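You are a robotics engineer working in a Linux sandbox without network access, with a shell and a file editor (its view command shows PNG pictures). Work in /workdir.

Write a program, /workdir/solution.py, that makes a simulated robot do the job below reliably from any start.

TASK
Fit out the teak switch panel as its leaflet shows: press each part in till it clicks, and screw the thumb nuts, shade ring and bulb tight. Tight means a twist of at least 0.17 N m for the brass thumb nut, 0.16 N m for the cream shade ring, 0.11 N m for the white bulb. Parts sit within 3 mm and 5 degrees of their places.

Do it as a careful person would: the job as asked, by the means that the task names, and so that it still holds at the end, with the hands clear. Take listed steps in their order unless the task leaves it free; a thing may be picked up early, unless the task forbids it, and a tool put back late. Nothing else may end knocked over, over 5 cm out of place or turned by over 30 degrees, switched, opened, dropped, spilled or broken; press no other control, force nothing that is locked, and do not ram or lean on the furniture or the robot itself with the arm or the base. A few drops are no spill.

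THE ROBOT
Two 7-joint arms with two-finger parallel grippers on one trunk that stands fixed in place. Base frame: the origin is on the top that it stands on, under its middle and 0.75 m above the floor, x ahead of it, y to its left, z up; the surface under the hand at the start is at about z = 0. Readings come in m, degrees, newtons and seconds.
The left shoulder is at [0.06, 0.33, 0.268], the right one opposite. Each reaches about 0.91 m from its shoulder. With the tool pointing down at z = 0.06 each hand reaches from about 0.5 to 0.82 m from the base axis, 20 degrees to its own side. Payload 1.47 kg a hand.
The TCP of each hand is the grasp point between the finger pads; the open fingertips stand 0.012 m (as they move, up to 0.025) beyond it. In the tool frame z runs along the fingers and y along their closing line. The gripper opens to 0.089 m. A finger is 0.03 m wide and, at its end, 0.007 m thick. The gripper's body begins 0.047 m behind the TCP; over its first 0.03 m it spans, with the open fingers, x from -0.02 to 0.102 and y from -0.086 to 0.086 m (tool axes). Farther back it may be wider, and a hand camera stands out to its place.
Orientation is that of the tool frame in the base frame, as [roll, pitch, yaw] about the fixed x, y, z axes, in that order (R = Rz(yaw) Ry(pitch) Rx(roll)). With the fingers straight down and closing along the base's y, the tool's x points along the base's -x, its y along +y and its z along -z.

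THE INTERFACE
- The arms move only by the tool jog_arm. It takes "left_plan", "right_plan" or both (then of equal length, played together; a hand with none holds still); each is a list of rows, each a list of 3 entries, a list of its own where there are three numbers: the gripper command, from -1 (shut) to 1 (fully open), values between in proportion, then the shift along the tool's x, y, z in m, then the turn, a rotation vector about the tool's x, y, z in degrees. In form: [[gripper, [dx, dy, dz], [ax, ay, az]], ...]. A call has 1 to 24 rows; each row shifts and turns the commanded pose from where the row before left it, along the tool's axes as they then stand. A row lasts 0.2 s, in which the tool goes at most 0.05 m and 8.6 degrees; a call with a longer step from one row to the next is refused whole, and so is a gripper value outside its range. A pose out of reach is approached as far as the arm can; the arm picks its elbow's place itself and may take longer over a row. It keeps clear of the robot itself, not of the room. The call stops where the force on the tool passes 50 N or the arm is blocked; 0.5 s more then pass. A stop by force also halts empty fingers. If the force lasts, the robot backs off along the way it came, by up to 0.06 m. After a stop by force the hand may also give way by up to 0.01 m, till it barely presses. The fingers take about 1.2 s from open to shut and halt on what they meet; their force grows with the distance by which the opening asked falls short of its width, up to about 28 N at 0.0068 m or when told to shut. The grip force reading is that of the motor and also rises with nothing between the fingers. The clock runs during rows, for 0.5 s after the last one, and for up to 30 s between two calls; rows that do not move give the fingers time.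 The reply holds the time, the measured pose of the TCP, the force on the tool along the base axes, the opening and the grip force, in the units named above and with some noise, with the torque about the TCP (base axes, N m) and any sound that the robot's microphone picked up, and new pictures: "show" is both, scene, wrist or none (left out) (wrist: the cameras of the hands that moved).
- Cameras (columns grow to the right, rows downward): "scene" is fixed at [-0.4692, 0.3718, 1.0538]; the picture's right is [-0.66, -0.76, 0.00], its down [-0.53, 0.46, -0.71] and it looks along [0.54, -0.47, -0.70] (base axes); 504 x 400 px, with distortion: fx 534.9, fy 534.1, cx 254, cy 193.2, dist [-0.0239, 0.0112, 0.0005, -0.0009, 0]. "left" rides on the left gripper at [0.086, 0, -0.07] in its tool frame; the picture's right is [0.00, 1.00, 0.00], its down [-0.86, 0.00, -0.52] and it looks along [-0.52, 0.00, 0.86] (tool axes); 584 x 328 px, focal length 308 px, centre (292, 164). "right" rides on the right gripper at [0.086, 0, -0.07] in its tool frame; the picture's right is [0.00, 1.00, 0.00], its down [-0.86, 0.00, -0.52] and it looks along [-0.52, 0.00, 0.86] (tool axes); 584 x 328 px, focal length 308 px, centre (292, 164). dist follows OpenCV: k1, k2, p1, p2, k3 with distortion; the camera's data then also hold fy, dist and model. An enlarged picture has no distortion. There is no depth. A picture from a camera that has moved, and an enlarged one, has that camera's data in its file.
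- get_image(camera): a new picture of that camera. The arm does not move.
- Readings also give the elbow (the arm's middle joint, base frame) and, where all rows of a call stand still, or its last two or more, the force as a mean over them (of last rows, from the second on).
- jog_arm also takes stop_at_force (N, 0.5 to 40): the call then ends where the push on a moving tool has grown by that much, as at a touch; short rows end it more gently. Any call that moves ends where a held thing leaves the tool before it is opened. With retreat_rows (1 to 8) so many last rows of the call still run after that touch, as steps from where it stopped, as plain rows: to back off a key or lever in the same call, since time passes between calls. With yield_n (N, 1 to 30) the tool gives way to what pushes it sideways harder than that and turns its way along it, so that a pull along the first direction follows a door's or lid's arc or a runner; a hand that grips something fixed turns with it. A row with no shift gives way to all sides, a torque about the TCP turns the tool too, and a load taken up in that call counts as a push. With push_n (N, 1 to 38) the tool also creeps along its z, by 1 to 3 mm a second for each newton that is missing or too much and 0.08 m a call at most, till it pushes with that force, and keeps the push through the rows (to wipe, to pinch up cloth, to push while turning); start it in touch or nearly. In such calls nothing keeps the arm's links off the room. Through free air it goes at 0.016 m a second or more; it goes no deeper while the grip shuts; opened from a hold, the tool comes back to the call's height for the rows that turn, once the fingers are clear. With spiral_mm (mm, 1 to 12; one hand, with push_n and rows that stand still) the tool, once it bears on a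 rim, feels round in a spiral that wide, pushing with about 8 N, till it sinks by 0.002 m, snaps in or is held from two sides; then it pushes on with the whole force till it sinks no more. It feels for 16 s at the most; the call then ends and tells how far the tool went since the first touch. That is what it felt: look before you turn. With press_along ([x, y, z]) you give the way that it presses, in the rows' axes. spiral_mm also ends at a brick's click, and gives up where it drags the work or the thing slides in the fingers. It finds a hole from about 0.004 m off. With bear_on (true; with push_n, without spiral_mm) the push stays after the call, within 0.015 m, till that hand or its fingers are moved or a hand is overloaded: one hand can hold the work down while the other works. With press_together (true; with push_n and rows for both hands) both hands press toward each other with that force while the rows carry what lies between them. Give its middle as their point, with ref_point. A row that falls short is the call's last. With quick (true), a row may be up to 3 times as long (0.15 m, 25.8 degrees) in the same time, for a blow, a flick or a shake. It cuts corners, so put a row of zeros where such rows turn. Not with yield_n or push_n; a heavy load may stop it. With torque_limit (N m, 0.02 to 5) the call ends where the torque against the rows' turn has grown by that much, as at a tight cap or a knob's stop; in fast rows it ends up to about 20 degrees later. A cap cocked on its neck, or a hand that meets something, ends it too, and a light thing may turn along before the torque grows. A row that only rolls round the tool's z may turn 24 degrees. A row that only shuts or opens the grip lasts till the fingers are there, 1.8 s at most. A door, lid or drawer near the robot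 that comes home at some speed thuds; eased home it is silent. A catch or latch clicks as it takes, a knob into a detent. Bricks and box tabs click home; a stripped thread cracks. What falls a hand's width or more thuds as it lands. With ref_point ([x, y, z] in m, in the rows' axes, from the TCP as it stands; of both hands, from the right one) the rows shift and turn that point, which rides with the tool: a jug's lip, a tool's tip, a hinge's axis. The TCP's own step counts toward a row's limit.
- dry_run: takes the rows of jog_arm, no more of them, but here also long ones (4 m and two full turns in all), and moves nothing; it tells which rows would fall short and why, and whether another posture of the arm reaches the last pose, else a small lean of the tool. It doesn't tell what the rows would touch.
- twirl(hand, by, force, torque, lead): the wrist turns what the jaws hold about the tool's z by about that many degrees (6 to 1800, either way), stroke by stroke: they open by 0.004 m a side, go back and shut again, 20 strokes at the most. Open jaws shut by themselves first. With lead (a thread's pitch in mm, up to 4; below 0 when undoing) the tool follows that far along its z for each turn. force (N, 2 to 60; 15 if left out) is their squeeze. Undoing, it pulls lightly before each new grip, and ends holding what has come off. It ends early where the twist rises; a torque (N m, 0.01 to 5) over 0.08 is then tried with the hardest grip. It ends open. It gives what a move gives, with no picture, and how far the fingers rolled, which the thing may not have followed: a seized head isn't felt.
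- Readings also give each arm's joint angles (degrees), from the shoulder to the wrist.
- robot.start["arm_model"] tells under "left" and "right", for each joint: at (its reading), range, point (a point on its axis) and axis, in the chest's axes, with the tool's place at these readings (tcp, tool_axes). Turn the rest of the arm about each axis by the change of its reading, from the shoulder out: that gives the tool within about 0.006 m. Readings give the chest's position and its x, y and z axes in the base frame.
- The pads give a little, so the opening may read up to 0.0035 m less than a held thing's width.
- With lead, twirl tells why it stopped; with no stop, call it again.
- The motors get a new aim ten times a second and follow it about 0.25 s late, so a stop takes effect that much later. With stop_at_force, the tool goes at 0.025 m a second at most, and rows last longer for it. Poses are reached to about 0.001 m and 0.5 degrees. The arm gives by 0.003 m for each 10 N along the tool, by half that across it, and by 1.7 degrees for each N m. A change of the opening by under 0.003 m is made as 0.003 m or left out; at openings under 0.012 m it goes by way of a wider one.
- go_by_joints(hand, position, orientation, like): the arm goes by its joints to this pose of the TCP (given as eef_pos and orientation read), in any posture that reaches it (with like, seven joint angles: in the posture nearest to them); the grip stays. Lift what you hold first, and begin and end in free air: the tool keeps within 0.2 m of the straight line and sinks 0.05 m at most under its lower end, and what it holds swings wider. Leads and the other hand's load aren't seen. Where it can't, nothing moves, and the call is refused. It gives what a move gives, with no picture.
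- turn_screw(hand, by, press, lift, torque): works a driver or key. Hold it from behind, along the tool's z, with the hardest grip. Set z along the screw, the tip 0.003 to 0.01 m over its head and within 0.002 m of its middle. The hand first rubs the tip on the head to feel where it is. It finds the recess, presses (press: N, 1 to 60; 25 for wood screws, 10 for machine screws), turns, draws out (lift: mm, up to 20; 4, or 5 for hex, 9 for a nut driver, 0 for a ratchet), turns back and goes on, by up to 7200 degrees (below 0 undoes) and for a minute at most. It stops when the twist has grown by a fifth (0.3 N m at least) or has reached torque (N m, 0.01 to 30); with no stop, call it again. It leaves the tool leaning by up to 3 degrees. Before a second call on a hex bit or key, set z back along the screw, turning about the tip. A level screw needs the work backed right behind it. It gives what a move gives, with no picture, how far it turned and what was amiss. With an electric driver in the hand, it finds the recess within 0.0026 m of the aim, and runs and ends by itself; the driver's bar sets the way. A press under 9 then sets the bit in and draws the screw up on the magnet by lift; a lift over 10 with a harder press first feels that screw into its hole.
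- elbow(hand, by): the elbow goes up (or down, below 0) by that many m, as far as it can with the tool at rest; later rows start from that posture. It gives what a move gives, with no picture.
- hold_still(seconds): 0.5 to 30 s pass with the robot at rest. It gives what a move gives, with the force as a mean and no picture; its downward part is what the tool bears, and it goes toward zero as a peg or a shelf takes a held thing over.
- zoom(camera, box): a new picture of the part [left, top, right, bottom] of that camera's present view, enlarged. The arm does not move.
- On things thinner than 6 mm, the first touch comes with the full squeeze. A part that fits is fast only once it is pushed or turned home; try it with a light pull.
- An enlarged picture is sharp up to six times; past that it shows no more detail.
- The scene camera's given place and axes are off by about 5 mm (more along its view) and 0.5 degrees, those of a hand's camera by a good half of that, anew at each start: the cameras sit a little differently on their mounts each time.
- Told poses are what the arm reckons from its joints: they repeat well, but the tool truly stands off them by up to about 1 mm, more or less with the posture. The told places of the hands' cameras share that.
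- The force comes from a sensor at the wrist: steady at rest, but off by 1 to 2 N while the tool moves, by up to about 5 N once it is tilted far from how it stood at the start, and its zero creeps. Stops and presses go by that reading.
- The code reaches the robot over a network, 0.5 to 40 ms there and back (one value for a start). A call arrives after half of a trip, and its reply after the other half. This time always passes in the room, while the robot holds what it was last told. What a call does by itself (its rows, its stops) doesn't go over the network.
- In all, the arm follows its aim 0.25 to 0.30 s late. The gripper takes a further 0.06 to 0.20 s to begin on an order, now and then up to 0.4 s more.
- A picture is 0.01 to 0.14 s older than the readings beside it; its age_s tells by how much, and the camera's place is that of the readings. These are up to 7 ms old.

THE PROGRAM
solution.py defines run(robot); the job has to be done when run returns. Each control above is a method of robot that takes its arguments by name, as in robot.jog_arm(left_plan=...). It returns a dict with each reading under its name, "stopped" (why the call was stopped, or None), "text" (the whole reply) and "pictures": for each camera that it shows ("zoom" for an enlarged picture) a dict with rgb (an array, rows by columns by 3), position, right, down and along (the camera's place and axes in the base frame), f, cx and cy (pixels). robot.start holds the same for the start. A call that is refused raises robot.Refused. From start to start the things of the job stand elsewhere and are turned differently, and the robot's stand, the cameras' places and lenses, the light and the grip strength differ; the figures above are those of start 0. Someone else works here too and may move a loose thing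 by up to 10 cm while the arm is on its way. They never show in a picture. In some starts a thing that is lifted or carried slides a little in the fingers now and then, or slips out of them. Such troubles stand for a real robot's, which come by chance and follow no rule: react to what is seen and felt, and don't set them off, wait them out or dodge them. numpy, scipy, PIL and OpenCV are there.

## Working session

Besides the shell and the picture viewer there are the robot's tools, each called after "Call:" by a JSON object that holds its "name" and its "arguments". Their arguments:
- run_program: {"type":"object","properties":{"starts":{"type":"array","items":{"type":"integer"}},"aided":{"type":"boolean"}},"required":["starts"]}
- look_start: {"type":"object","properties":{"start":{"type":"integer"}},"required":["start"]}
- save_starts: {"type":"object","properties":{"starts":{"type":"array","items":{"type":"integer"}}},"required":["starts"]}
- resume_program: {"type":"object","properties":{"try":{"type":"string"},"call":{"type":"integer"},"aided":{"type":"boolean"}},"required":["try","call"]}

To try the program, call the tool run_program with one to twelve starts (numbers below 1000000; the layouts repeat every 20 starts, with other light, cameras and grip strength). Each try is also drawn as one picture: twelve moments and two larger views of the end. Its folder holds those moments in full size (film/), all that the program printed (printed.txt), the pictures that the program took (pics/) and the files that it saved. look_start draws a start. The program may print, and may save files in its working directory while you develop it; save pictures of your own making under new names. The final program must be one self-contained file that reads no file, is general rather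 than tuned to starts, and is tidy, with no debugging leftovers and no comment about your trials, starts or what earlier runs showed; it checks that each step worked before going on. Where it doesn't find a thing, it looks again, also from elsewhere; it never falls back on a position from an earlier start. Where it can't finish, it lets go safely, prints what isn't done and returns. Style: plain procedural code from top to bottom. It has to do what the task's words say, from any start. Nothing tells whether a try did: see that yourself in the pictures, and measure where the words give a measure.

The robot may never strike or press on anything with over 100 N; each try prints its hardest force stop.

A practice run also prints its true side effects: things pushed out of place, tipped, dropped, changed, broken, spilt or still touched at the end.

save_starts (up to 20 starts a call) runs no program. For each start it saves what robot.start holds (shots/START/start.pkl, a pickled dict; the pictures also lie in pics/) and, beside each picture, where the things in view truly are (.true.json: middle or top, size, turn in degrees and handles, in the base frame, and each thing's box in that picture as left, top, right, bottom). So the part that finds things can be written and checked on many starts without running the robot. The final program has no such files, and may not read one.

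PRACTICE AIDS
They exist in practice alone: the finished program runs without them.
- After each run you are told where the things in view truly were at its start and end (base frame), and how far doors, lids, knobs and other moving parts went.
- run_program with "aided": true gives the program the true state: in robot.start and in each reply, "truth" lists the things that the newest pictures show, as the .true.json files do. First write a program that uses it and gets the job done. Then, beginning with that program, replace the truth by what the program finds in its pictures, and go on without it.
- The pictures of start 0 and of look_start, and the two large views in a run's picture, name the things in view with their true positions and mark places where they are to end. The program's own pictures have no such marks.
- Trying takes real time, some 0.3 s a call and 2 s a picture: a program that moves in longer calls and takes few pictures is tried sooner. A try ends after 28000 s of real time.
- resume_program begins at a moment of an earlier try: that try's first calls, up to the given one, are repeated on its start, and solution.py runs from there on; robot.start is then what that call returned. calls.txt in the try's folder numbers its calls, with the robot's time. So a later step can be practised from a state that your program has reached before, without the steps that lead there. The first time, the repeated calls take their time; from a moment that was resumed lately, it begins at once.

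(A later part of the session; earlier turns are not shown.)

```bash
cd /workdir/dev; sed -n 112,135p c0.py; cat d0.py
```

```text
def other_hand(hand):
    return HANDS[hand == "left"]


def open_route(hand, start, goal, points, obstacles, lowest=0.0):
    """The lowest route on which these points of the gripper and its load keep clear; None if there is none."""
    for height in [height for height in (0.11, 0.14, 0.18, 0.23, 0.28, 0.34) if height >= lowest]:
        for radii in ((0.24, 0.42), (0.2, 0.28), (0.33, 0.4)):
            poses = route(hand, start, goal, height, radii)
            rising = int(start[2, 3] < height)
            for pose in poses_between(([start] + poses)[rising], poses[rising:], 0.02, 8):
                wanted = min(0.015, 0.001 + 0.3 * min(np.linalg.norm(pose[:2, 3] - end[:2, 3]) for end in (start, goal)))
                if clearance(carried(pose, points), obstacles, wanted) < wanted:
                    break
            else:
                yield poses


def find_route(hand, before, goal, after, points, obstacles, lowest=0.0):
    """An open route to the goal which the robot reckons it can follow, with some poses before and after it; or None."""
    routes = open_route(hand, before[-1] if before else state["aim"][hand], goal, points, obstacles, lowest)
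    return next((poses for poses in itertools.islice(routes, 7) if in_reach(hand, before + poses + after)), None)


from v0 import *

# ---------------------------------------------------------------- finding things

PAD = 170
COARSE_HEIGHT = 0.38


def coloured(view, colour):
    if colour not in view:
        view[colour] = (cv2.inRange(view["tints"], *COLOURS[colour]) > 0) & view["open"]
    return view[colour]


def coarse_maps(view, colour):
    """Nine maps (0 to 100, with a blank rim) at the scale of a picture from COARSE_HEIGHT: how clear an edge is across
    each of eight directions, and where the colour lies. Returns them with the factor by which the view was shrunk."""
    factor = min(1.0, view["camera"][2, 3] * 308 / view["f"] / COARSE_HEIGHT)

    def shrunk(layer):
        return cv2.resize(layer.astype(np.float32), None, fx=factor, fy=factor, interpolation=cv2.INTER_AREA)

    def rimmed(layer):
        return np.pad(100 * cv2.GaussianBlur(np.where(shrunk(view["open"]) > 0.9, layer, 0.3), (0, 0), 1), PAD,
                      constant_values=30).astype(np.int16)

    if "edges" not in view:
        dx, dy = (cv2.Sobel(shrunk(view["tones"]), cv2.CV_32F, *order) / 8 for order in ((1, 0), (0, 1)))
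        slopes = [np.sum((dx * np.cos(a) + dy * np.sin(a)) ** 2, 2) for a in np.arange(8) * np.pi / 8]
        view["edges"] = [rimmed(slopes[k] / (slopes[k] + 2 * slopes[k - 4] + 36)) for k in range(8)]
    if ("coarse", colour) not in view:
        view["coarse", colour] = rimmed(shrunk(coloured(view, colour)))
    return view["edges"] + [view["coarse", colour]], factor


def slide_shape(kind, pose, view, span):
    """Slides a shape by up to span pixels to where edges and colour match best. Returns the match and the pose."""
    shape = kind["shape"]
    maps, factor = coarse_maps(view, kind["colour"])
    middle = carried(pose, shape["middle"])
    size = shape["radius"] * scale_at(view, middle)
    points, directions = seen_edges(shape, pose, view, spacing=max(3 / factor, size / 8))
    if len(points) < 8:
        return 0.0, pose
    pixels, across = edge_pixels(view, pose, points[:200], directions[:200])
    ways = np.round(np.arctan2(across[:, 1], across[:, 0]) / (np.pi / 8)).astype(int) % 8
    inner = pixels[::3] + 0.15 * (pixels_of(view, middle) - pixels[::3])
    spots = np.round((np.vstack([pixels, inner]) + 0.5) * factor - 0.5).astype(int) + PAD
    span = int(span * factor)
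    stride = 1 + span // 40
    total = sum(maps[way][v - span:v + span + 1:stride, u - span:u + span + 1:stride]
                for way, (u, v) in zip([*ways, *[8] * len(inner)], spots))
    row, column = np.unravel_index(total.argmax(), total.shape)
    place = places_of(view, pixels_of(view, middle) + (np.array([column, row]) * stride - span) / factor, middle[2])
    return total.max() / len(spots) / 100, shift(*(place - middle)) @ pose


def scale_at(view, place):
    """Pixels to a metre at this place."""
    return view["f"] / max(carried(inverse(view["camera"]), place)[2], 0.01)


def shows(view, thing, margin=0):
    pixel = pixels_of(view, middle_of(thing))
    return in_picture(view, pixel, margin) and view["open"][int(pixel[1]), int(pixel[0])]


def is_deck(thing):
    """Whether parts may lie on this thing; on the board they are looked for only once one has gone astray."""
    return "deck" in KINDS.get(thing["kind"], {}) and ("seat" not in thing or bool(state["lost"]))


def lies_over(thing, place):
    return np.all(np.abs(carried(inverse(thing["pose"]), place)[:2]) < thing["shape"]["high"][:2])


def covered(view, things, margin):
    """Which pixels show the robot or these things; of a thing to stand on, only its holes and what rises from it."""
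    mask = np.zeros(view["open"].shape, np.uint8)
    for thing in things:
        shape = thing["shape"]
        if is_deck(thing):
            holes = {"bodies": [{"points": outline} for outline in shape["marks"]]}
            mask |= grown(silhouette(view, shape, thing["pose"]), 6) & coloured(view, KINDS[thing["kind"]]["colour"])
            mask |= grown(silhouette(view, holes, thing["pose"]), 2) & coloured(view, "dark")
            shape = {"bodies": shape["bodies"][1:]}
        mask |= silhouette(view, shape, thing["pose"])
    return grown(mask, margin) | ~view["open"]


def likeness(thing, views, taken):
    """How well a thing's colour fills its outline in the views and stays within it (0 to 1)."""
    kind = KINDS[thing["kind"]]
    counts = np.zeros(6)
    for view, hidden in zip(views, taken):
        outline = silhouette(view, thing["shape"], thing["pose"])
        left, top, width, height = cv2.boundingRect(outline)
        box = np.s_[max(top - 6, 0):top + height + 6, max(left - 6, 0):left + width + 6]
        outline, free, own = outline[box], ~hidden[box], coloured(view, kind["colour"])[box]
        inner, rim = grown(outline, -1) & free, grown(outline, 5) & ~grown(outline, 1) & free
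        counts += [np.count_nonzero(mask) for mask in (inner, inner & own, rim, rim & own,
                   inner & coloured(view, "blue")[box], inner & ~own & coloured(view, "table")[box])]
    inner, filled, rim, spilt, blue, bare = counts
    dotted = thing["kind"] == "fuse carrier" and thing["pose"][2, 2] > 0.9
    dots = 1 if (blue > 0.015 * inner) == dotted else 0.6
    solid = kind.get("solid", 0.8)
    gaps = 1 - min(1, 2.5 * bare / (inner + 1)) * (solid > 0.65)
    return min(1, filled / (inner + 1) / solid) * (1 - spilt / (rim + 1)) * gaps * dots


def deck_under(place):
    """The height of what there is to stand on at this place."""
    return max((thing["pose"][2, 3] + KINDS[thing["kind"]]["deck"] * MM
                for thing in state["things"] if is_deck(thing) and lies_over(thing, place)), default=0.0)


def guesses_at(name, view, pixel, span):
    """The best matching poses of a kind of thing near a pixel, a few for each way it can lie."""
    shape = KINDS[name]["shape"]
    found = []
    for rest, headings in RESTS[name]:
        height = carried(rest, shape["middle"])[2]
        deck = 0 if "deck" in KINDS[name] else deck_under(places_of(view, pixel, height + 0.01))
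        spot = shift(*places_of(view, pixel, height + deck)[:2], deck)
        slid = sorted((slide_shape(KINDS[name], spot @ turn("z", angle) @ rest, view, span) for angle in headings),
                      key=lambda guess: -guess[0])
        found += slid[:2 if found else 4]
    best = max(match for match, _ in found)
    return [pose for match, pose in found if match > max(0.25, 0.75 * best)]


def rated(name, pose, views, taken, reaches=(3, 2, 1.5, 1)):
    """A thing of this kind fitted to the views from this pose on, with how sure that is."""
    kind = KINDS[name]
    thing = {"kind": name, "shape": kind["shape"], "pose": pose}
    thing["pose"], share, _ = fit_shape(kind["shape"], pose, views, (6, 6, 0, 0, 0, 8), reaches=reaches)
    thing["share"] = share  # DEV
    usual = abs(pose[2, 2] - RESTS[name][0][0][2, 2]) < 0.3 and abs(pose[2, 0]) < 0.5
    thing["sure"] = share * likeness(thing, views, taken) * (1 if usual else 0.85)
    return thing


def blurred(mask, pixels):
    size = 2 * int(1.2 * pixels) + 1
    return cv2.blur(cv2.blur(mask.astype(np.float32), (size, size)), (size, size))


def summit(heights):
    """The pixel with the greatest value, and that value."""
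    _, most, _, pixel = cv2.minMaxLoc(heights)
    return np.array(pixel, float), most


def disc(view, pixel, radius):
    return cv2.circle(np.zeros(view["open"].shape, np.uint8), (int(pixel[0]), int(pixel[1])), int(radius), 1, -1) > 0


def find_flat(name, views):
    """The board, the rack or the strip, from views that look straight down; None if it isn't there."""
    kind = KINDS[name]
    found = []
    for view in views:
        own = [other for other in views if other["hand"] == view["hand"]]
        radius = kind["shape"]["radius"] * view["f"] / view["camera"][2, 3]
        mass = blurred(coloured(view, kind["colour"]), 0.45 * radius)
        for _ in range(2):
            pixel, most = summit(mass)
            mass[disc(view, pixel, 1.2 * radius)] = 0
            pixel = np.clip(pixel, view["centre"] - [150, 20], view["centre"] + [150, 20])
            for pose in guesses_at(name, view, pixel, 150)[:2] if most > 0.3 * kind["solid"] else []:
                found.append(rated(name, pose, own, [~other["open"] for other in own]))
    best = max(found, key=lambda thing: thing["sure"], default=None)
    return best if best and best["sure"] > 0.35 else None


def identify(pixel, views, taken):
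    """What part lies round a pixel of the first view, with the other likely guesses; None if it is like no part."""
    view = views[0]
    scale = scale_at(view, places_of(view, pixel, 0.02))
    guesses = []
    for name in PARTS:
        kind = KINDS[name]
        radius = kind["shape"]["radius"] * scale
        mass = blurred(coloured(view, kind["colour"]) & ~taken[0], 0.45 * radius)
        peak, most = summit(mass * disc(view, pixel, 0.8 * radius))
        for pose in guesses_at(name, view, peak, int(0.9 * radius)) if most > 0.3 * kind.get("solid", 1) else []:
            guess = rated(name, pose, views, taken)
            possible = name in state["lost"] or not lies_over(the("board"), middle_of(guess))
            if possible and silhouette(view, kind["shape"], guess["pose"])[disc(view, pixel, 3)].any():
                guesses.append(guess)
    guesses.sort(key=lambda guess: -guess["sure"])
    if not guesses or guesses[0]["sure"] < 0.25:
        return None
    return dict(guesses[0], guesses=[guess for guess in guesses if guess["sure"] > 0.6 * guesses[0]["sure"]])


def find_parts(views, zone):
    """Adds to the known things the parts that these views from above show in a zone of the table's cells."""
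    taken = [covered(view, state["things"], 3) for view in views]
    left, merits = [], []
    for view, hidden in zip(views, taken):
        rows, columns = np.indices(hidden.shape)
        places = places_of(view, np.dstack([columns, rows]), 0.0)
        cells = (places[..., 1::-1] - CELLS[0, 0, 1::-1]) / CELL
        inside = cv2.remap(zone.astype(np.uint8), cells.astype(np.float32), None, cv2.INTER_NEAREST) > 0
        left.append(np.any([coloured(view, KINDS[name]["colour"]) for name in PARTS], 0) & inside & ~hidden)
        room = cv2.distanceTransform(np.pad(view["open"], 1).astype(np.uint8), cv2.DIST_L2, 3)[1:-1, 1:-1]
        steep = view["camera"][2, 3] / np.linalg.norm(places - view["camera"][:3, 3], axis=2)
        merits.append((np.minimum(room + 10, 45) * steep).astype(np.float32))
    for _ in range(120):
        masses = [blurred(mask, 0.005 * view["f"] / view["camera"][2, 3]) for view, mask in zip(views, left)]
        peaks = [summit(np.where(mass > 0.5, mass * merit, 0)) for mass, merit in zip(masses, merits)]
        first = int(np.argmax([most for _, most in peaks]))
        pixel, most = peaks[first]
        if most == 0:
            break
        place = places_of(views[first], pixel, 0.015)
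        own = [first] + [k for k, view in enumerate(views) if k != first and view["hand"] == views[first]["hand"]
                         and in_picture(view, pixels_of(view, place))]
        thing = identify(pixel, [views[k] for k in own], [taken[k] for k in own])
        log("SPOT", place, thing and (thing["kind"], round(thing["sure"], 2)))  # DEV
        if thing and all(np.linalg.norm(middle_of(thing) - middle_of(other)) > 0.017 for other in loose_parts()):
            state["things"].append(thing)
        for k, view in enumerate(views):
            left[k] &= ~disc(view, pixels_of(view, place), 0.012 * scale_at(view, place))
            if thing:
                outline = silhouette(view, thing["shape"], thing["pose"])
                left[k] &= ~grown(outline, 4)
                taken[k] |= grown(outline, 1)


# ---------------------------------------------------------------- a map of the table

CELL = 0.003
CELLS = np.stack(np.meshgrid(np.arange(-0.03, 0.66, CELL), np.arange(-1.1, 0.8, CELL), [0.0], indexing="ij"), -1)[:, :, 0]


def from_above(view, mask):
    """A mask of a view, laid on the cells of the table's plane."""
    return cv2.remap(mask.astype(np.uint8), pixels_of(view, CELLS).astype(np.float32), None, cv2.INTER_NEAREST) > 0


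def seen_as(colour, views):
    return np.any([from_above(view, coloured(view, colour)) for view in views], 0)


def patches(mask, least):
    """The cell places of each connected patch of at least that area (m2)."""
    _, labels = cv2.connectedComponents(mask.astype(np.uint8))
    return [CELLS[labels == k] for k in np.flatnonzero(np.bincount(labels.ravel()) * CELL ** 2 > least) if k > 0]


def clutter(points, name):
    return {"kind": name, "shape": make_shape([points]), "pose": np.eye(4)}


def table_top(bare):
    """The cells that belong to the table: it ends to the right where no more wood is seen."""
    wooden = np.convolve(bare.mean(0) > 0.2, np.ones(25), "same") > 24.5
    return np.broadcast_to(np.arange(len(wooden)) >= wooden.argmax() - 12, bare.shape)


def find_stands(sheets):
    """The leaflets on their sloping stands: wide white patches that rise from the far side of the table."""
    stands = []
    for places in patches(grown(grown(sheets & (CELLS[..., 0] > 0.35), 2), -2), 0.006):
        rows, counts = np.unique(places[:, 0], return_counts=True)
        front = rows[np.argmax(counts > 0.5 * np.percentile(counts, 70))] - CELL
        low, high = places[places[:, 0] > front + 0.12, 1].min(initial=9), places[places[:, 0] > front + 0.12, 1].max(initial=-9)
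        if high - low > 0.03:
            stands.append(clutter(np.array([[front + x, y, z] for y in (low, high)
                                            for x, z in ((0, 0), (0, 0.01), (0.145, 0.26), (0.25, 0))]), "stand"))
    return stands


def footprint(thing):
    """The table's cells under a thing."""
    corners = (carried(thing["pose"], thing["shape"]["points"])[:, 1::-1] - CELLS[0, 0, 1::-1]) / CELL
    return cv2.fillConvexPoly(np.zeros(CELLS.shape[:2], np.uint8), cv2.convexHull(corners.round().astype(np.int32)), 1) > 0


def near_cells(place, radius):
    return np.linalg.norm(CELLS[..., :2] - place[:2], axis=2) < radius


def free_spots(thing, towards):
    """Places on bare table, well apart, where a part could be set down, each with a cost."""
    free = state["bare"] & state["top"] & (CELLS[..., 0] > 0.1) & (CELLS[..., 0] < 0.56)
    free = grown(grown(free, 1), -1)
    for other in state["things"]:
        free &= ~footprint(other) if other is not thing else True
    room = cv2.distanceTransform(np.pad(free, 1).astype(np.uint8), cv2.DIST_L2, 3)[1:-1, 1:-1] * CELL
    room -= thing["shape"]["radius"]
    awkward = np.min([np.abs(np.linalg.norm(CELLS[..., :2] - SHOULDER[hand][:2], axis=2) - 0.36) for hand in HANDS], 0)
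    cost = 3 * np.exp(-room / 0.025) + (awkward / 0.15) ** 2 + 2 * np.linalg.norm(CELLS[..., :2] - towards[:2], axis=2)
    cost[(room < 0.008) | near_cells(middle_of(thing), 0.03)] = np.inf
    spots = []
    while len(spots) < 12 and np.isfinite(cost.min()):
        cell = np.unravel_index(cost.argmin(), cost.shape)
        spots.append((CELLS[cell], cost[cell]))
        cost[near_cells(CELLS[cell], 0.08)] = np.inf
    return spots
```

```bash
cd /workdir/dev; cat v0.py; cat ed.py sm.py; grep -E "RND|low|into|^A|^B" ../runs/031*/log.txt | cut -c1-170 | head -50
```

```text
from c0 import *

# ---------------------------------------------------------------- pictures


def told_camera(picture):
    camera = shift(*picture["position"])
    axes = np.stack([picture["right"], picture["down"], picture["along"]], 1)
    camera[:3, :3] = Rotation.from_matrix(axes).as_matrix()
    return camera


def pixels_of(view, points):
    local = carried(inverse(view["camera"]), points)
    return view["centre"] + view["f"] * local[..., :2] / np.maximum(local[..., 2:], 1e-3)


def places_of(view, pixels, height):
    """Where the rays through these pixels meet the level plane at that height."""
    rays = (np.asarray(pixels) - view["centre"]) / view["f"] @ view["camera"][:3, :2].T + view["camera"][:3, 2]
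    eye = view["camera"][:3, 3]
    return eye + rays * (height - eye[2]) / np.minimum(rays[..., 2:], -0.01)


def in_picture(view, pixels, margin=3):
    return np.all((pixels > margin) & (pixels < np.array(view["tones"].shape[1::-1]) - 1 - margin), -1)


def silhouette(view, shape, pose):
    mask = np.zeros(view["tones"].shape[:2], np.uint8)
    for body in shape["bodies"]:
        points = carried(pose, body["points"])
        points = points[carried(inverse(view["camera"]), points)[:, 2] > 0.01]
        if len(points) > 2:
            corners = np.clip(pixels_of(view, points), -4000, 4000) * 8
            cv2.fillConvexPoly(mask, cv2.convexHull(corners.astype(np.int32)), 1, shift=3)
    return mask


def grown(mask, pixels):
    size = 2 * int(abs(pixels)) + 1
    return (cv2.dilate if pixels > 0 else cv2.erode)(mask.astype(np.uint8), np.ones((size, size), np.uint8)) > 0


def make_view(picture, hand, tool, gap):
    """A picture with its camera, what of the robot stands in it, and its tints: how much lighter, warmer and greener
    than the table each pixel is."""
    rgb = picture["rgb"].astype(np.float32)
    state["mount"].setdefault(hand, inverse(tool) @ told_camera(picture))  # DEV
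    view = {"tones": cv2.GaussianBlur(np.sqrt(rgb + 4) * 16, (0, 0), 0.8), "hand": hand, "tool": tool,
            "camera": tool @ state["mount"][hand], "f": picture["f"],
            "centre": np.array([picture["cx"], picture["cy"]]) - 0.5, "robot": [(finger_shape(gap), tool)] + trunk()}
    view["rgb"] = picture["rgb"]  # DEV
    view["open"] = ~grown(sum(silhouette(view, *item) for item in view["robot"]), 2)
    mixes = np.array([[1 / 3, 1 / 3, 1 / 3], [1, 0, -1], [-0.5, 1, -0.5]], np.float32)
    tints = np.log(cv2.GaussianBlur(rgb, (0, 0), 0.8) + 6) @ mixes.T
    samples = tints[::3, ::3][view["open"][::3, ::3]]
    table = state["table tint"].get(hand, np.median(samples, 0))
    for _ in range(4):
        alike = np.sum(((samples - table) / [0.5, 0.14, 0.035]) ** 2, 1) < 1
        if alike.mean() > 0.08:
            table = np.median(samples[alike], 0)
    state["table tint"].setdefault(hand, table)
    view["tints"] = tints - table.astype(np.float32)
    view["tt"] = table  # DEV
    return view


# ---------------------------------------------------------------- fitting shapes to pictures


def hidden_by(shape, pose, eye, points, grow):
    """Which points have the shape, grown by so much, between them and the eye."""
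    back = inverse(pose)
    eye, points = carried(back, eye), carried(back, points)
    rays = points - eye
    reach = np.clip(rays @ (shape["middle"] - eye) / np.sum(rays * rays, 1), 0, 1)
    near = np.linalg.norm(eye + rays * reach[:, None] - shape["middle"], axis=1) < shape["radius"] + 0.004
    hidden = np.zeros(len(points), bool)
    for body in shape["bodies"] if near.any() else []:
        normals = body["planes"][:, :3]
        outside = normals @ eye + body["planes"][:, 3] - grow
        rate = rays[near] @ normals.T
        crossing = -outside / np.where(np.abs(rate) < 1e-12, 1e-12, rate)
        enters = np.where(rate < 0, crossing, 0).max(1)
        leaves = np.where(rate >= 0, crossing, 1).min(1)
        hidden[near] |= enters < np.minimum(leaves, 1)
    return hidden


def seen_edges(shape, pose, view, others=(), spacing=4.0):
    """Points along the shape's visible edges and the edges' directions, in the shape's own frame."""
    eye = view["camera"][:3, 3]
    start, end, left, right = shape["edges"].transpose(1, 0, 2)
    sight = carried(inverse(pose), eye) - (start + end) / 2
    distance = np.linalg.norm(sight, axis=1)
    faces_left, faces_right = np.sum(sight * left, 1) > 0, np.sum(sight * right, 1) > 0
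    shown = (faces_left != faces_right) | (shape["sharp"] & faces_left)
    start, run, sight, distance = start[shown], (end - start)[shown], sight[shown], distance[shown]
    length = np.linalg.norm(np.cross(run, sight), axis=1) * view["f"] / distance ** 2
    ends = np.cumsum(length)
    at = np.arange(spacing / 2, length.sum(), spacing)
    edge = np.searchsorted(ends, at)
    points = start[edge] + run[edge] * (1 - (ends[edge] - at) / length[edge])[:, None]
    world = carried(pose, points)
    keep = in_picture(view, pixels_of(view, world))
    for other, other_pose in [(shape, pose), *others]:
        if keep.any():
            keep[keep] = ~hidden_by(other, other_pose, eye, world[keep], other.get("halo", -0.15 * MM))
    return points[keep], (run / np.linalg.norm(run, axis=1)[:, None])[edge][keep]


def edge_pixels(view, pose, points, directions):
    """Where edge points lie in the picture, and the unit vectors across the edges there."""
    pixels = pixels_of(view, carried(pose, points))
    along = pixels_of(view, carried(pose, points + directions * 1e-4)) - pixels
    along /= np.linalg.norm(along, axis=1)[:, None] + 1e-12
    return pixels, np.stack([-along[:, 1], along[:, 0]], 1)


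def nearest_edges(view, pixels, across, reach):
    """For each point, how far across the nearest clear edge lies (px) and how clear it is (0 to 1)."""
    half = int(np.ceil(2 * reach)) + 3
    steps = np.arange(-half, half + 1.0)
    along = np.stack([across[:, 1], -across[:, 0]], 1)
    lines = pixels[:, None] + across[:, None] * steps[None, :, None]
    profile = sum(cv2.remap(view["tones"], (lines + along[:, None] * side).astype(np.float32), None,
                            cv2.INTER_LINEAR, borderMode=cv2.BORDER_REPLICATE) for side in (-1.5, 0, 1.5)) / 3
    slope = np.linalg.norm(profile[:, 2:] - profile[:, :-2], axis=2) / 2
    before, here, after = slope[:, :-2], slope[:, 1:-1], slope[:, 2:]
    offsets = steps[2:-2] + np.clip((before - after) / (2 * (before - 2 * here + after) - 1e-6), -0.5, 0.5)
    clear = np.where((here > before) & (here >= after), here ** 2 / (here ** 2 + 6.0 ** 2), 0)
    best = np.argmax(clear * np.exp(-0.5 * (offsets / reach) ** 2), 1)
    rows = np.arange(len(pixels))
    return offsets[rows, best], clear[rows, best]


def fit_edges(sights, arrange, count, reaches):
    """Finds the count amounts (1 is a likely size) for which arrange(amounts) lays all edges on those in the pictures.

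    A sight is a shape, a view and what may hide it; arrange gives for each its pose as seen from the view's camera.
    Returns the amounts, the share of the edges that the pictures show, and the number of edge points.
    """
    amounts = np.zeros(count)
    for number, reach in enumerate(reaches):
        poses = arrange(amounts)
        if number % 2 == 0:
            edges = [seen_edges(shape, pose, view, others) for (shape, view, others), pose in zip(sights, poses)]
        nudged = [arrange(amounts + 1e-3 * unit) for unit in np.eye(count)]
        rows = []
        for k, ((_, view, _), (points, directions)) in enumerate(zip(sights, edges)):
            if len(points) > 3:
                pixels, across = edge_pixels(view, poses[k], points, directions)
                rates = [np.sum((pixels_of(view, carried(moved[k], points)) - pixels) * across, 1) * 1e3 for moved in nudged]
                rows.append(np.stack([*nearest_edges(view, pixels, across, reach), *rates], 1))
        if not rows:
            return amounts, 0.0, 0
        rows = np.vstack(rows)
        offsets, clear, rates = rows[:, 0], rows[:, 1], rows[:, 2:]
        change = np.zeros(count)
        for _ in range(3):
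            weights = 0.5 * clear / (1 + ((offsets - rates @ change) / (0.6 * reach)) ** 2) ** 2 / reach ** 2
            change = np.linalg.solve(rates.T @ (rates * weights[:, None]) + np.eye(count),
                                     rates.T @ (weights * offsets) - amounts)
        amounts = amounts + change
    return amounts, np.mean(clear * np.exp(-0.5 * (offsets / 1.5) ** 2)), len(rows)


def free_pose(shape, pose, spread, axes=np.eye(4)):
    """A function from amounts to poses. spread is how far the pose may be off in three shifts (mm) and three turns
    (degrees), about the shape's middle and along the axes; there is an amount for each that isn't 0."""
    steps = np.diag(np.array(spread) * np.repeat([MM, np.pi / 180], 3))[np.array(spread) > 0]
    frame = shift(*carried(pose, shape["middle"]))
    frame[:3, :3] = axes[:3, :3]
    inside = inverse(frame) @ pose
    return lambda amounts: frame @ step_pose(amounts @ steps) @ inside


def fit_shape(shape, pose, views, spread, others=(), reaches=(4, 3, 2, 1.5, 1, 1), axes=np.eye(4)):
    """Moves a shape onto the edges in some views. Returns its pose, the share of its edges shown, and their number."""
    posed = free_pose(shape, pose, spread, axes)
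    amounts, share, number = fit_edges([(shape, view, [*view["robot"], *others]) for view in views],
                                       lambda amounts: [posed(amounts)] * len(views), np.count_nonzero(spread), reaches)
    return posed(amounts), share, number
def sub(f,a,b,n=1):
    s=open(f).read()
    assert s.count(a)>=1,(f,a[:60])
    assert n!=1 or s.count(a)==1,(f,a[:60],s.count(a))
    open(f,'w').write(s.replace(a,b))
def between(f,start,end,new):
    s=open(f).read(); i=s.index(start); j=s.index(end,i+1) if end else len(s)
    open(f,'w').write(s[:i]+new+s[j:])
import sys,glob,re,collections
for d in sorted(glob.glob(f'/workdir/runs/{sys.argv[1]}*'),key=lambda d:(d.split('/')[-1][:3],int(d.split('start')[1]))):
    L=open(d+'/log.txt').read().split('\n'); P=open(d+'/printed.txt').read().strip().split('\n')
    c=collections.Counter(l.split()[0] for l in L if l.strip() and not l.startswith('  t'))
    print('##',d.split('/')[-1],P[-1][:90],'| reh',c['REHEARSED'],'spiral',c['SPIRAL'],'settle',c['SETTLE'],'refused',sum('dry refused' in l for l in L),'shots',c['SHOT'])
    cur=''
    for i,l in enumerate(L):
        if l.startswith('====='): cur=l.split("'")[1]
        if l.startswith(('SETBACK','AWAY','DRAG','TOP','NO VIEW')) or (l.startswith('PLAN') and 'seat False' in l) or (l.startswith('PRESSED') and l.endswith(' 0')) or (l.startswith('SCREWED') and 'asked' not in l) or re.search('thud|crack|passes 50|blocked',l):
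            print('  ',i+1,l[:int(sys.argv[2]) if len(sys.argv)>2 else 110] if not l.startswith('  t') else l[l.index('['):][:110] if '[' in l else l[:100])
RND dq [  8.  26.  28.   2.   8.  23. 212.] dev 0.02 sink -0.000 time 4.9 miss 2 [0.001 0.229]
RND dq [71. 34. 17. 49. 36. 59. 30.] dev 0.13 sink 0.001 time 2.2 miss 1 [0.001 0.136]
RND dq [15. 12.  7. 21. 11. 68. 95.] dev 0.04 sink 0.035 time 2.6 miss 0 [0.    0.228]
RND dq [ 31.   1.   7.   3.  67.  18. 165.] dev 0.04 sink 0.034 time 3.9 miss 1 [0.001 0.096]
RND dq [ 11.  39.   9.  40.   5.  48. 258.] dev 0.01 sink 0.006 time 5.8 miss 1 [0.    0.264]
RND dq [16. 44.  9. 47. 62. 24. 96.] dev 0.02 sink 0.015 time 2.6 miss 0 [0.001 0.178]
RND dq [62.  5.  2. 11. 28.  1. 12.] dev 0.02 sink 0.005 time 2.0 miss 0 [0.    0.234]
RND dq [83. 14.  5. 10.  6. 14. 30.] dev 0.10 sink -0.000 time 2.4 miss 0 [0.001 0.151]
RND dq [94.  7. 26.  5. 36. 36. 84.] dev 0.11 sink 0.024 time 2.6 miss 2 [0.001 0.271]
RND dq [ 8. 68. 15. 37. 22. 10. 36.] dev 0.03 sink -0.000 time 2.0 miss 0 [0.    0.148]
RND dq [124.  95.  19.  65.  21.  47. 291.] dev 0.23 sink 0.000 time 6.5 miss 2 [0.001 0.193]
RND dq [129.  37.  25.  39.   9.  55. 141.] dev 0.18 sink 0.025 time 3.5 miss 2 [0.001 0.137]
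RND dq [127.  14.  21.  17.   1.  35. 128.] dev 0.12 sink 0.009 time 3.2 miss 12 [0.001 0.277]
RND dq [88. 36.  4. 33.  2. 36. 42.] dev 0.10 sink 0.000 time 2.5 miss 0 [0.001 0.165]
RND dq [ 28.   6.  15.   8.  18.  33. 273.] dev 0.02 sink 0.018 time 6.1 miss 1 [0.001 0.318]
RND dq [ 12.  14.   8.  11.   4.   3. 192.] dev 0.00 sink 0.001 time 4.4 miss 3 [0.    0.156]
RND dq [63.  6.  8.  5.  3.  1. 98.] dev 0.07 sink 0.000 time 2.7 miss 1 [0.001 0.182]
RND dq [ 9. 35.  3. 28. 38. 26. 82.] dev 0.02 sink 0.008 time 2.4 miss 1 [0.    0.313]
RND dq [72. 23.  5. 14. 15.  9. 27.] dev 0.02 sink 0.000 time 2.1 miss 1 [0.001 0.297]
RND dq [13.  7.  8.  2.  2. 29. 48.] dev 0.01 sink 0.011 time 1.7 miss 0 [0.   0.32]
RND dq [103.  38.   8.  32.  20.   6.  72.] dev 0.20 sink 0.000 time 3.5 miss 3 [0.001 0.299]
RND dq [  7.  57.  14.  39.   0.  19. 150.] dev 0.04 sink -0.000 time 4.5 miss 1 [0.    0.232]
RND dq [ 28.  98.   7.  94.   4.   4. 134.] dev 0.11 sink 0.000 time 3.4 miss 0 [0.001 0.107]
RND dq [ 10.  75.   2.  83.   7.   8. 291.] dev 0.07 sink 0.001 time 6.4 miss 1 [0.001 0.224]
RND dq [ 19.  27.   2.  21.   2.   6. 168.] dev 0.01 sink -0.000 time 4.0 miss 5 [0.001 0.214]
RND dq [64. 18.  2. 18. 23.  6. 70.] dev 0.03 sink 0.000 time 2.1 miss 1 [0.001 0.435]
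RND dq [  7.  22.   9.  24.  24.  27. 105.] dev 0.00 sink 0.004 time 2.8 miss 3 [0.    0.164]
RND dq [36.  3. 13.  3. 15. 17. 12.] dev 0.01 sink 0.006 time 1.4 miss 1 [0.    0.306]
RND dq [ 87.  16.  14.  10.  11.  18. 174.] dev 0.04 sink 0.003 time 4.2 miss 1 [0.    0.212]
RND dq [ 15.  28.   8.  19.   6.   9. 186.] dev 0.00 sink 0.000 time 4.4 miss 1 [0.001 0.295]
A dq [44. 29.  6. 23.  3.  6. 37.] dev 0.02 sink -0.000 time 2.4 miss 1 [0.001 0.3  ]
low1 dq [13. 13.  3. 42.  1. 29. 15.] dev 0.02 sink -0.000 time 2.3 miss 1 [0.  0.3]
low2 across board dq [51. 71.  2. 84.  1. 13. 41.] dev 0.11 sink 0.000 time 3.2 miss 1 [0.    0.141]
B dq [16. 49.  1. 34.  1. 15. 75.] dev 0.03 sink 0.001 time 3.0 miss 1 [0. 0.]
into stand dq [22. 50.  2. 45.  3.  5. 24.] dev 0.04 sink 0.000 time 1.7 miss 7 [0.054 0.361]
B dq [17. 43.  3. 39.  2.  4. 20.] dev 0.03 sink -0.000 time 1.6 miss 2 [0.001 0.412]
into board dq [ 2. 24.  2. 15.  0. 39.  0.] dev 0.02 sink 0.000 time 1.6 miss 5 [0.021 0.943]
B dq [ 3. 22.  3. 13.  1. 35.  2.] dev 0.02 sink 0.000 time 1.5 miss 5 [0.001 0.173]
```

```bash
cd /workdir/runs; cat 03*/log.txt | grep '^   dry' | sed -E 's/[0-9.]+/N/g' | cut -c1-210 | sort | uniq -c | sort -rn | head -12; ls | tail -12; grep -n "THING stand\|THING board" 030_start104/log.txt
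```

```text
    598    dry right hand would fall short: row N, N, N, N (row N: the arm would meet the robot's body; short by N m and N degrees; another posture of the arm reaches the last pose)
    258    dry left hand would fall short: row N, N, N, N, N (row N: the arm would meet the other arm; short by N m and N degrees; another posture of the arm reaches the last pose)
     99    dry right hand would fall short: row N, N, N, N, N (row N: the arm would meet the robot's body; short by N m and N degrees; another posture of the arm reaches the last pose)
     84    dry left hand would fall short: row N, N, N, N (row N: the arm would meet the other arm; short by N m and N degrees; another posture of the arm reaches the last pose)
     48    dry left hand would fall short: row N, N, N, N, N (row N: the arm would meet the other arm; short by N m and N degrees; no clear posture reaches the last pose from here)
     35    dry left hand would fall short: row N, N (row N: the arm would meet the other arm; short by N m and N degrees; another posture of the arm reaches the last pose)
     34    dry left hand would fall short: row N, N, N (row N: the arm would meet the other arm; short by N m and N degrees; no clear posture reaches the last pose from here; it does with the tool turned by [-
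     33    dry left hand would fall short: row N, N, N, N, N (row N: the arm would meet the robot's body; short by N m and N degrees; another posture of the arm reaches the last pose)
     33    dry left hand would fall short: row N, N, N, N (row N: the arm would meet the robot's body; short by N m and N degrees; another posture of the arm reaches the last pose)
     28    dry left hand would fall short: row N (row N: the arm would meet the other arm; short by N m and N degrees; another posture of the arm reaches the last pose)
     27    dry left hand would fall short: row N, N, N (row N: the arm would meet the other arm; short by N m and N degrees; another posture of the arm reaches the last pose)
     14    dry left hand would fall short: row N, N, N, N, N (row N: the arm would meet the other arm; short by N m and N degrees; no clear posture reaches the last pose from here; it does with the tool turne
027_start10
028_start0
029_start4
030_start102
030_start104
030_start108
030_start109
030_start110
030_start112
030_start117
030_start118
031_start4
179:THING board [ 0.268 -0.022  0.034] 1.0 0.8 
180:THING stand [ 0.614 -0.059  0.13 ] 1.0 0 [0.25  0.426 0.26 ]
```

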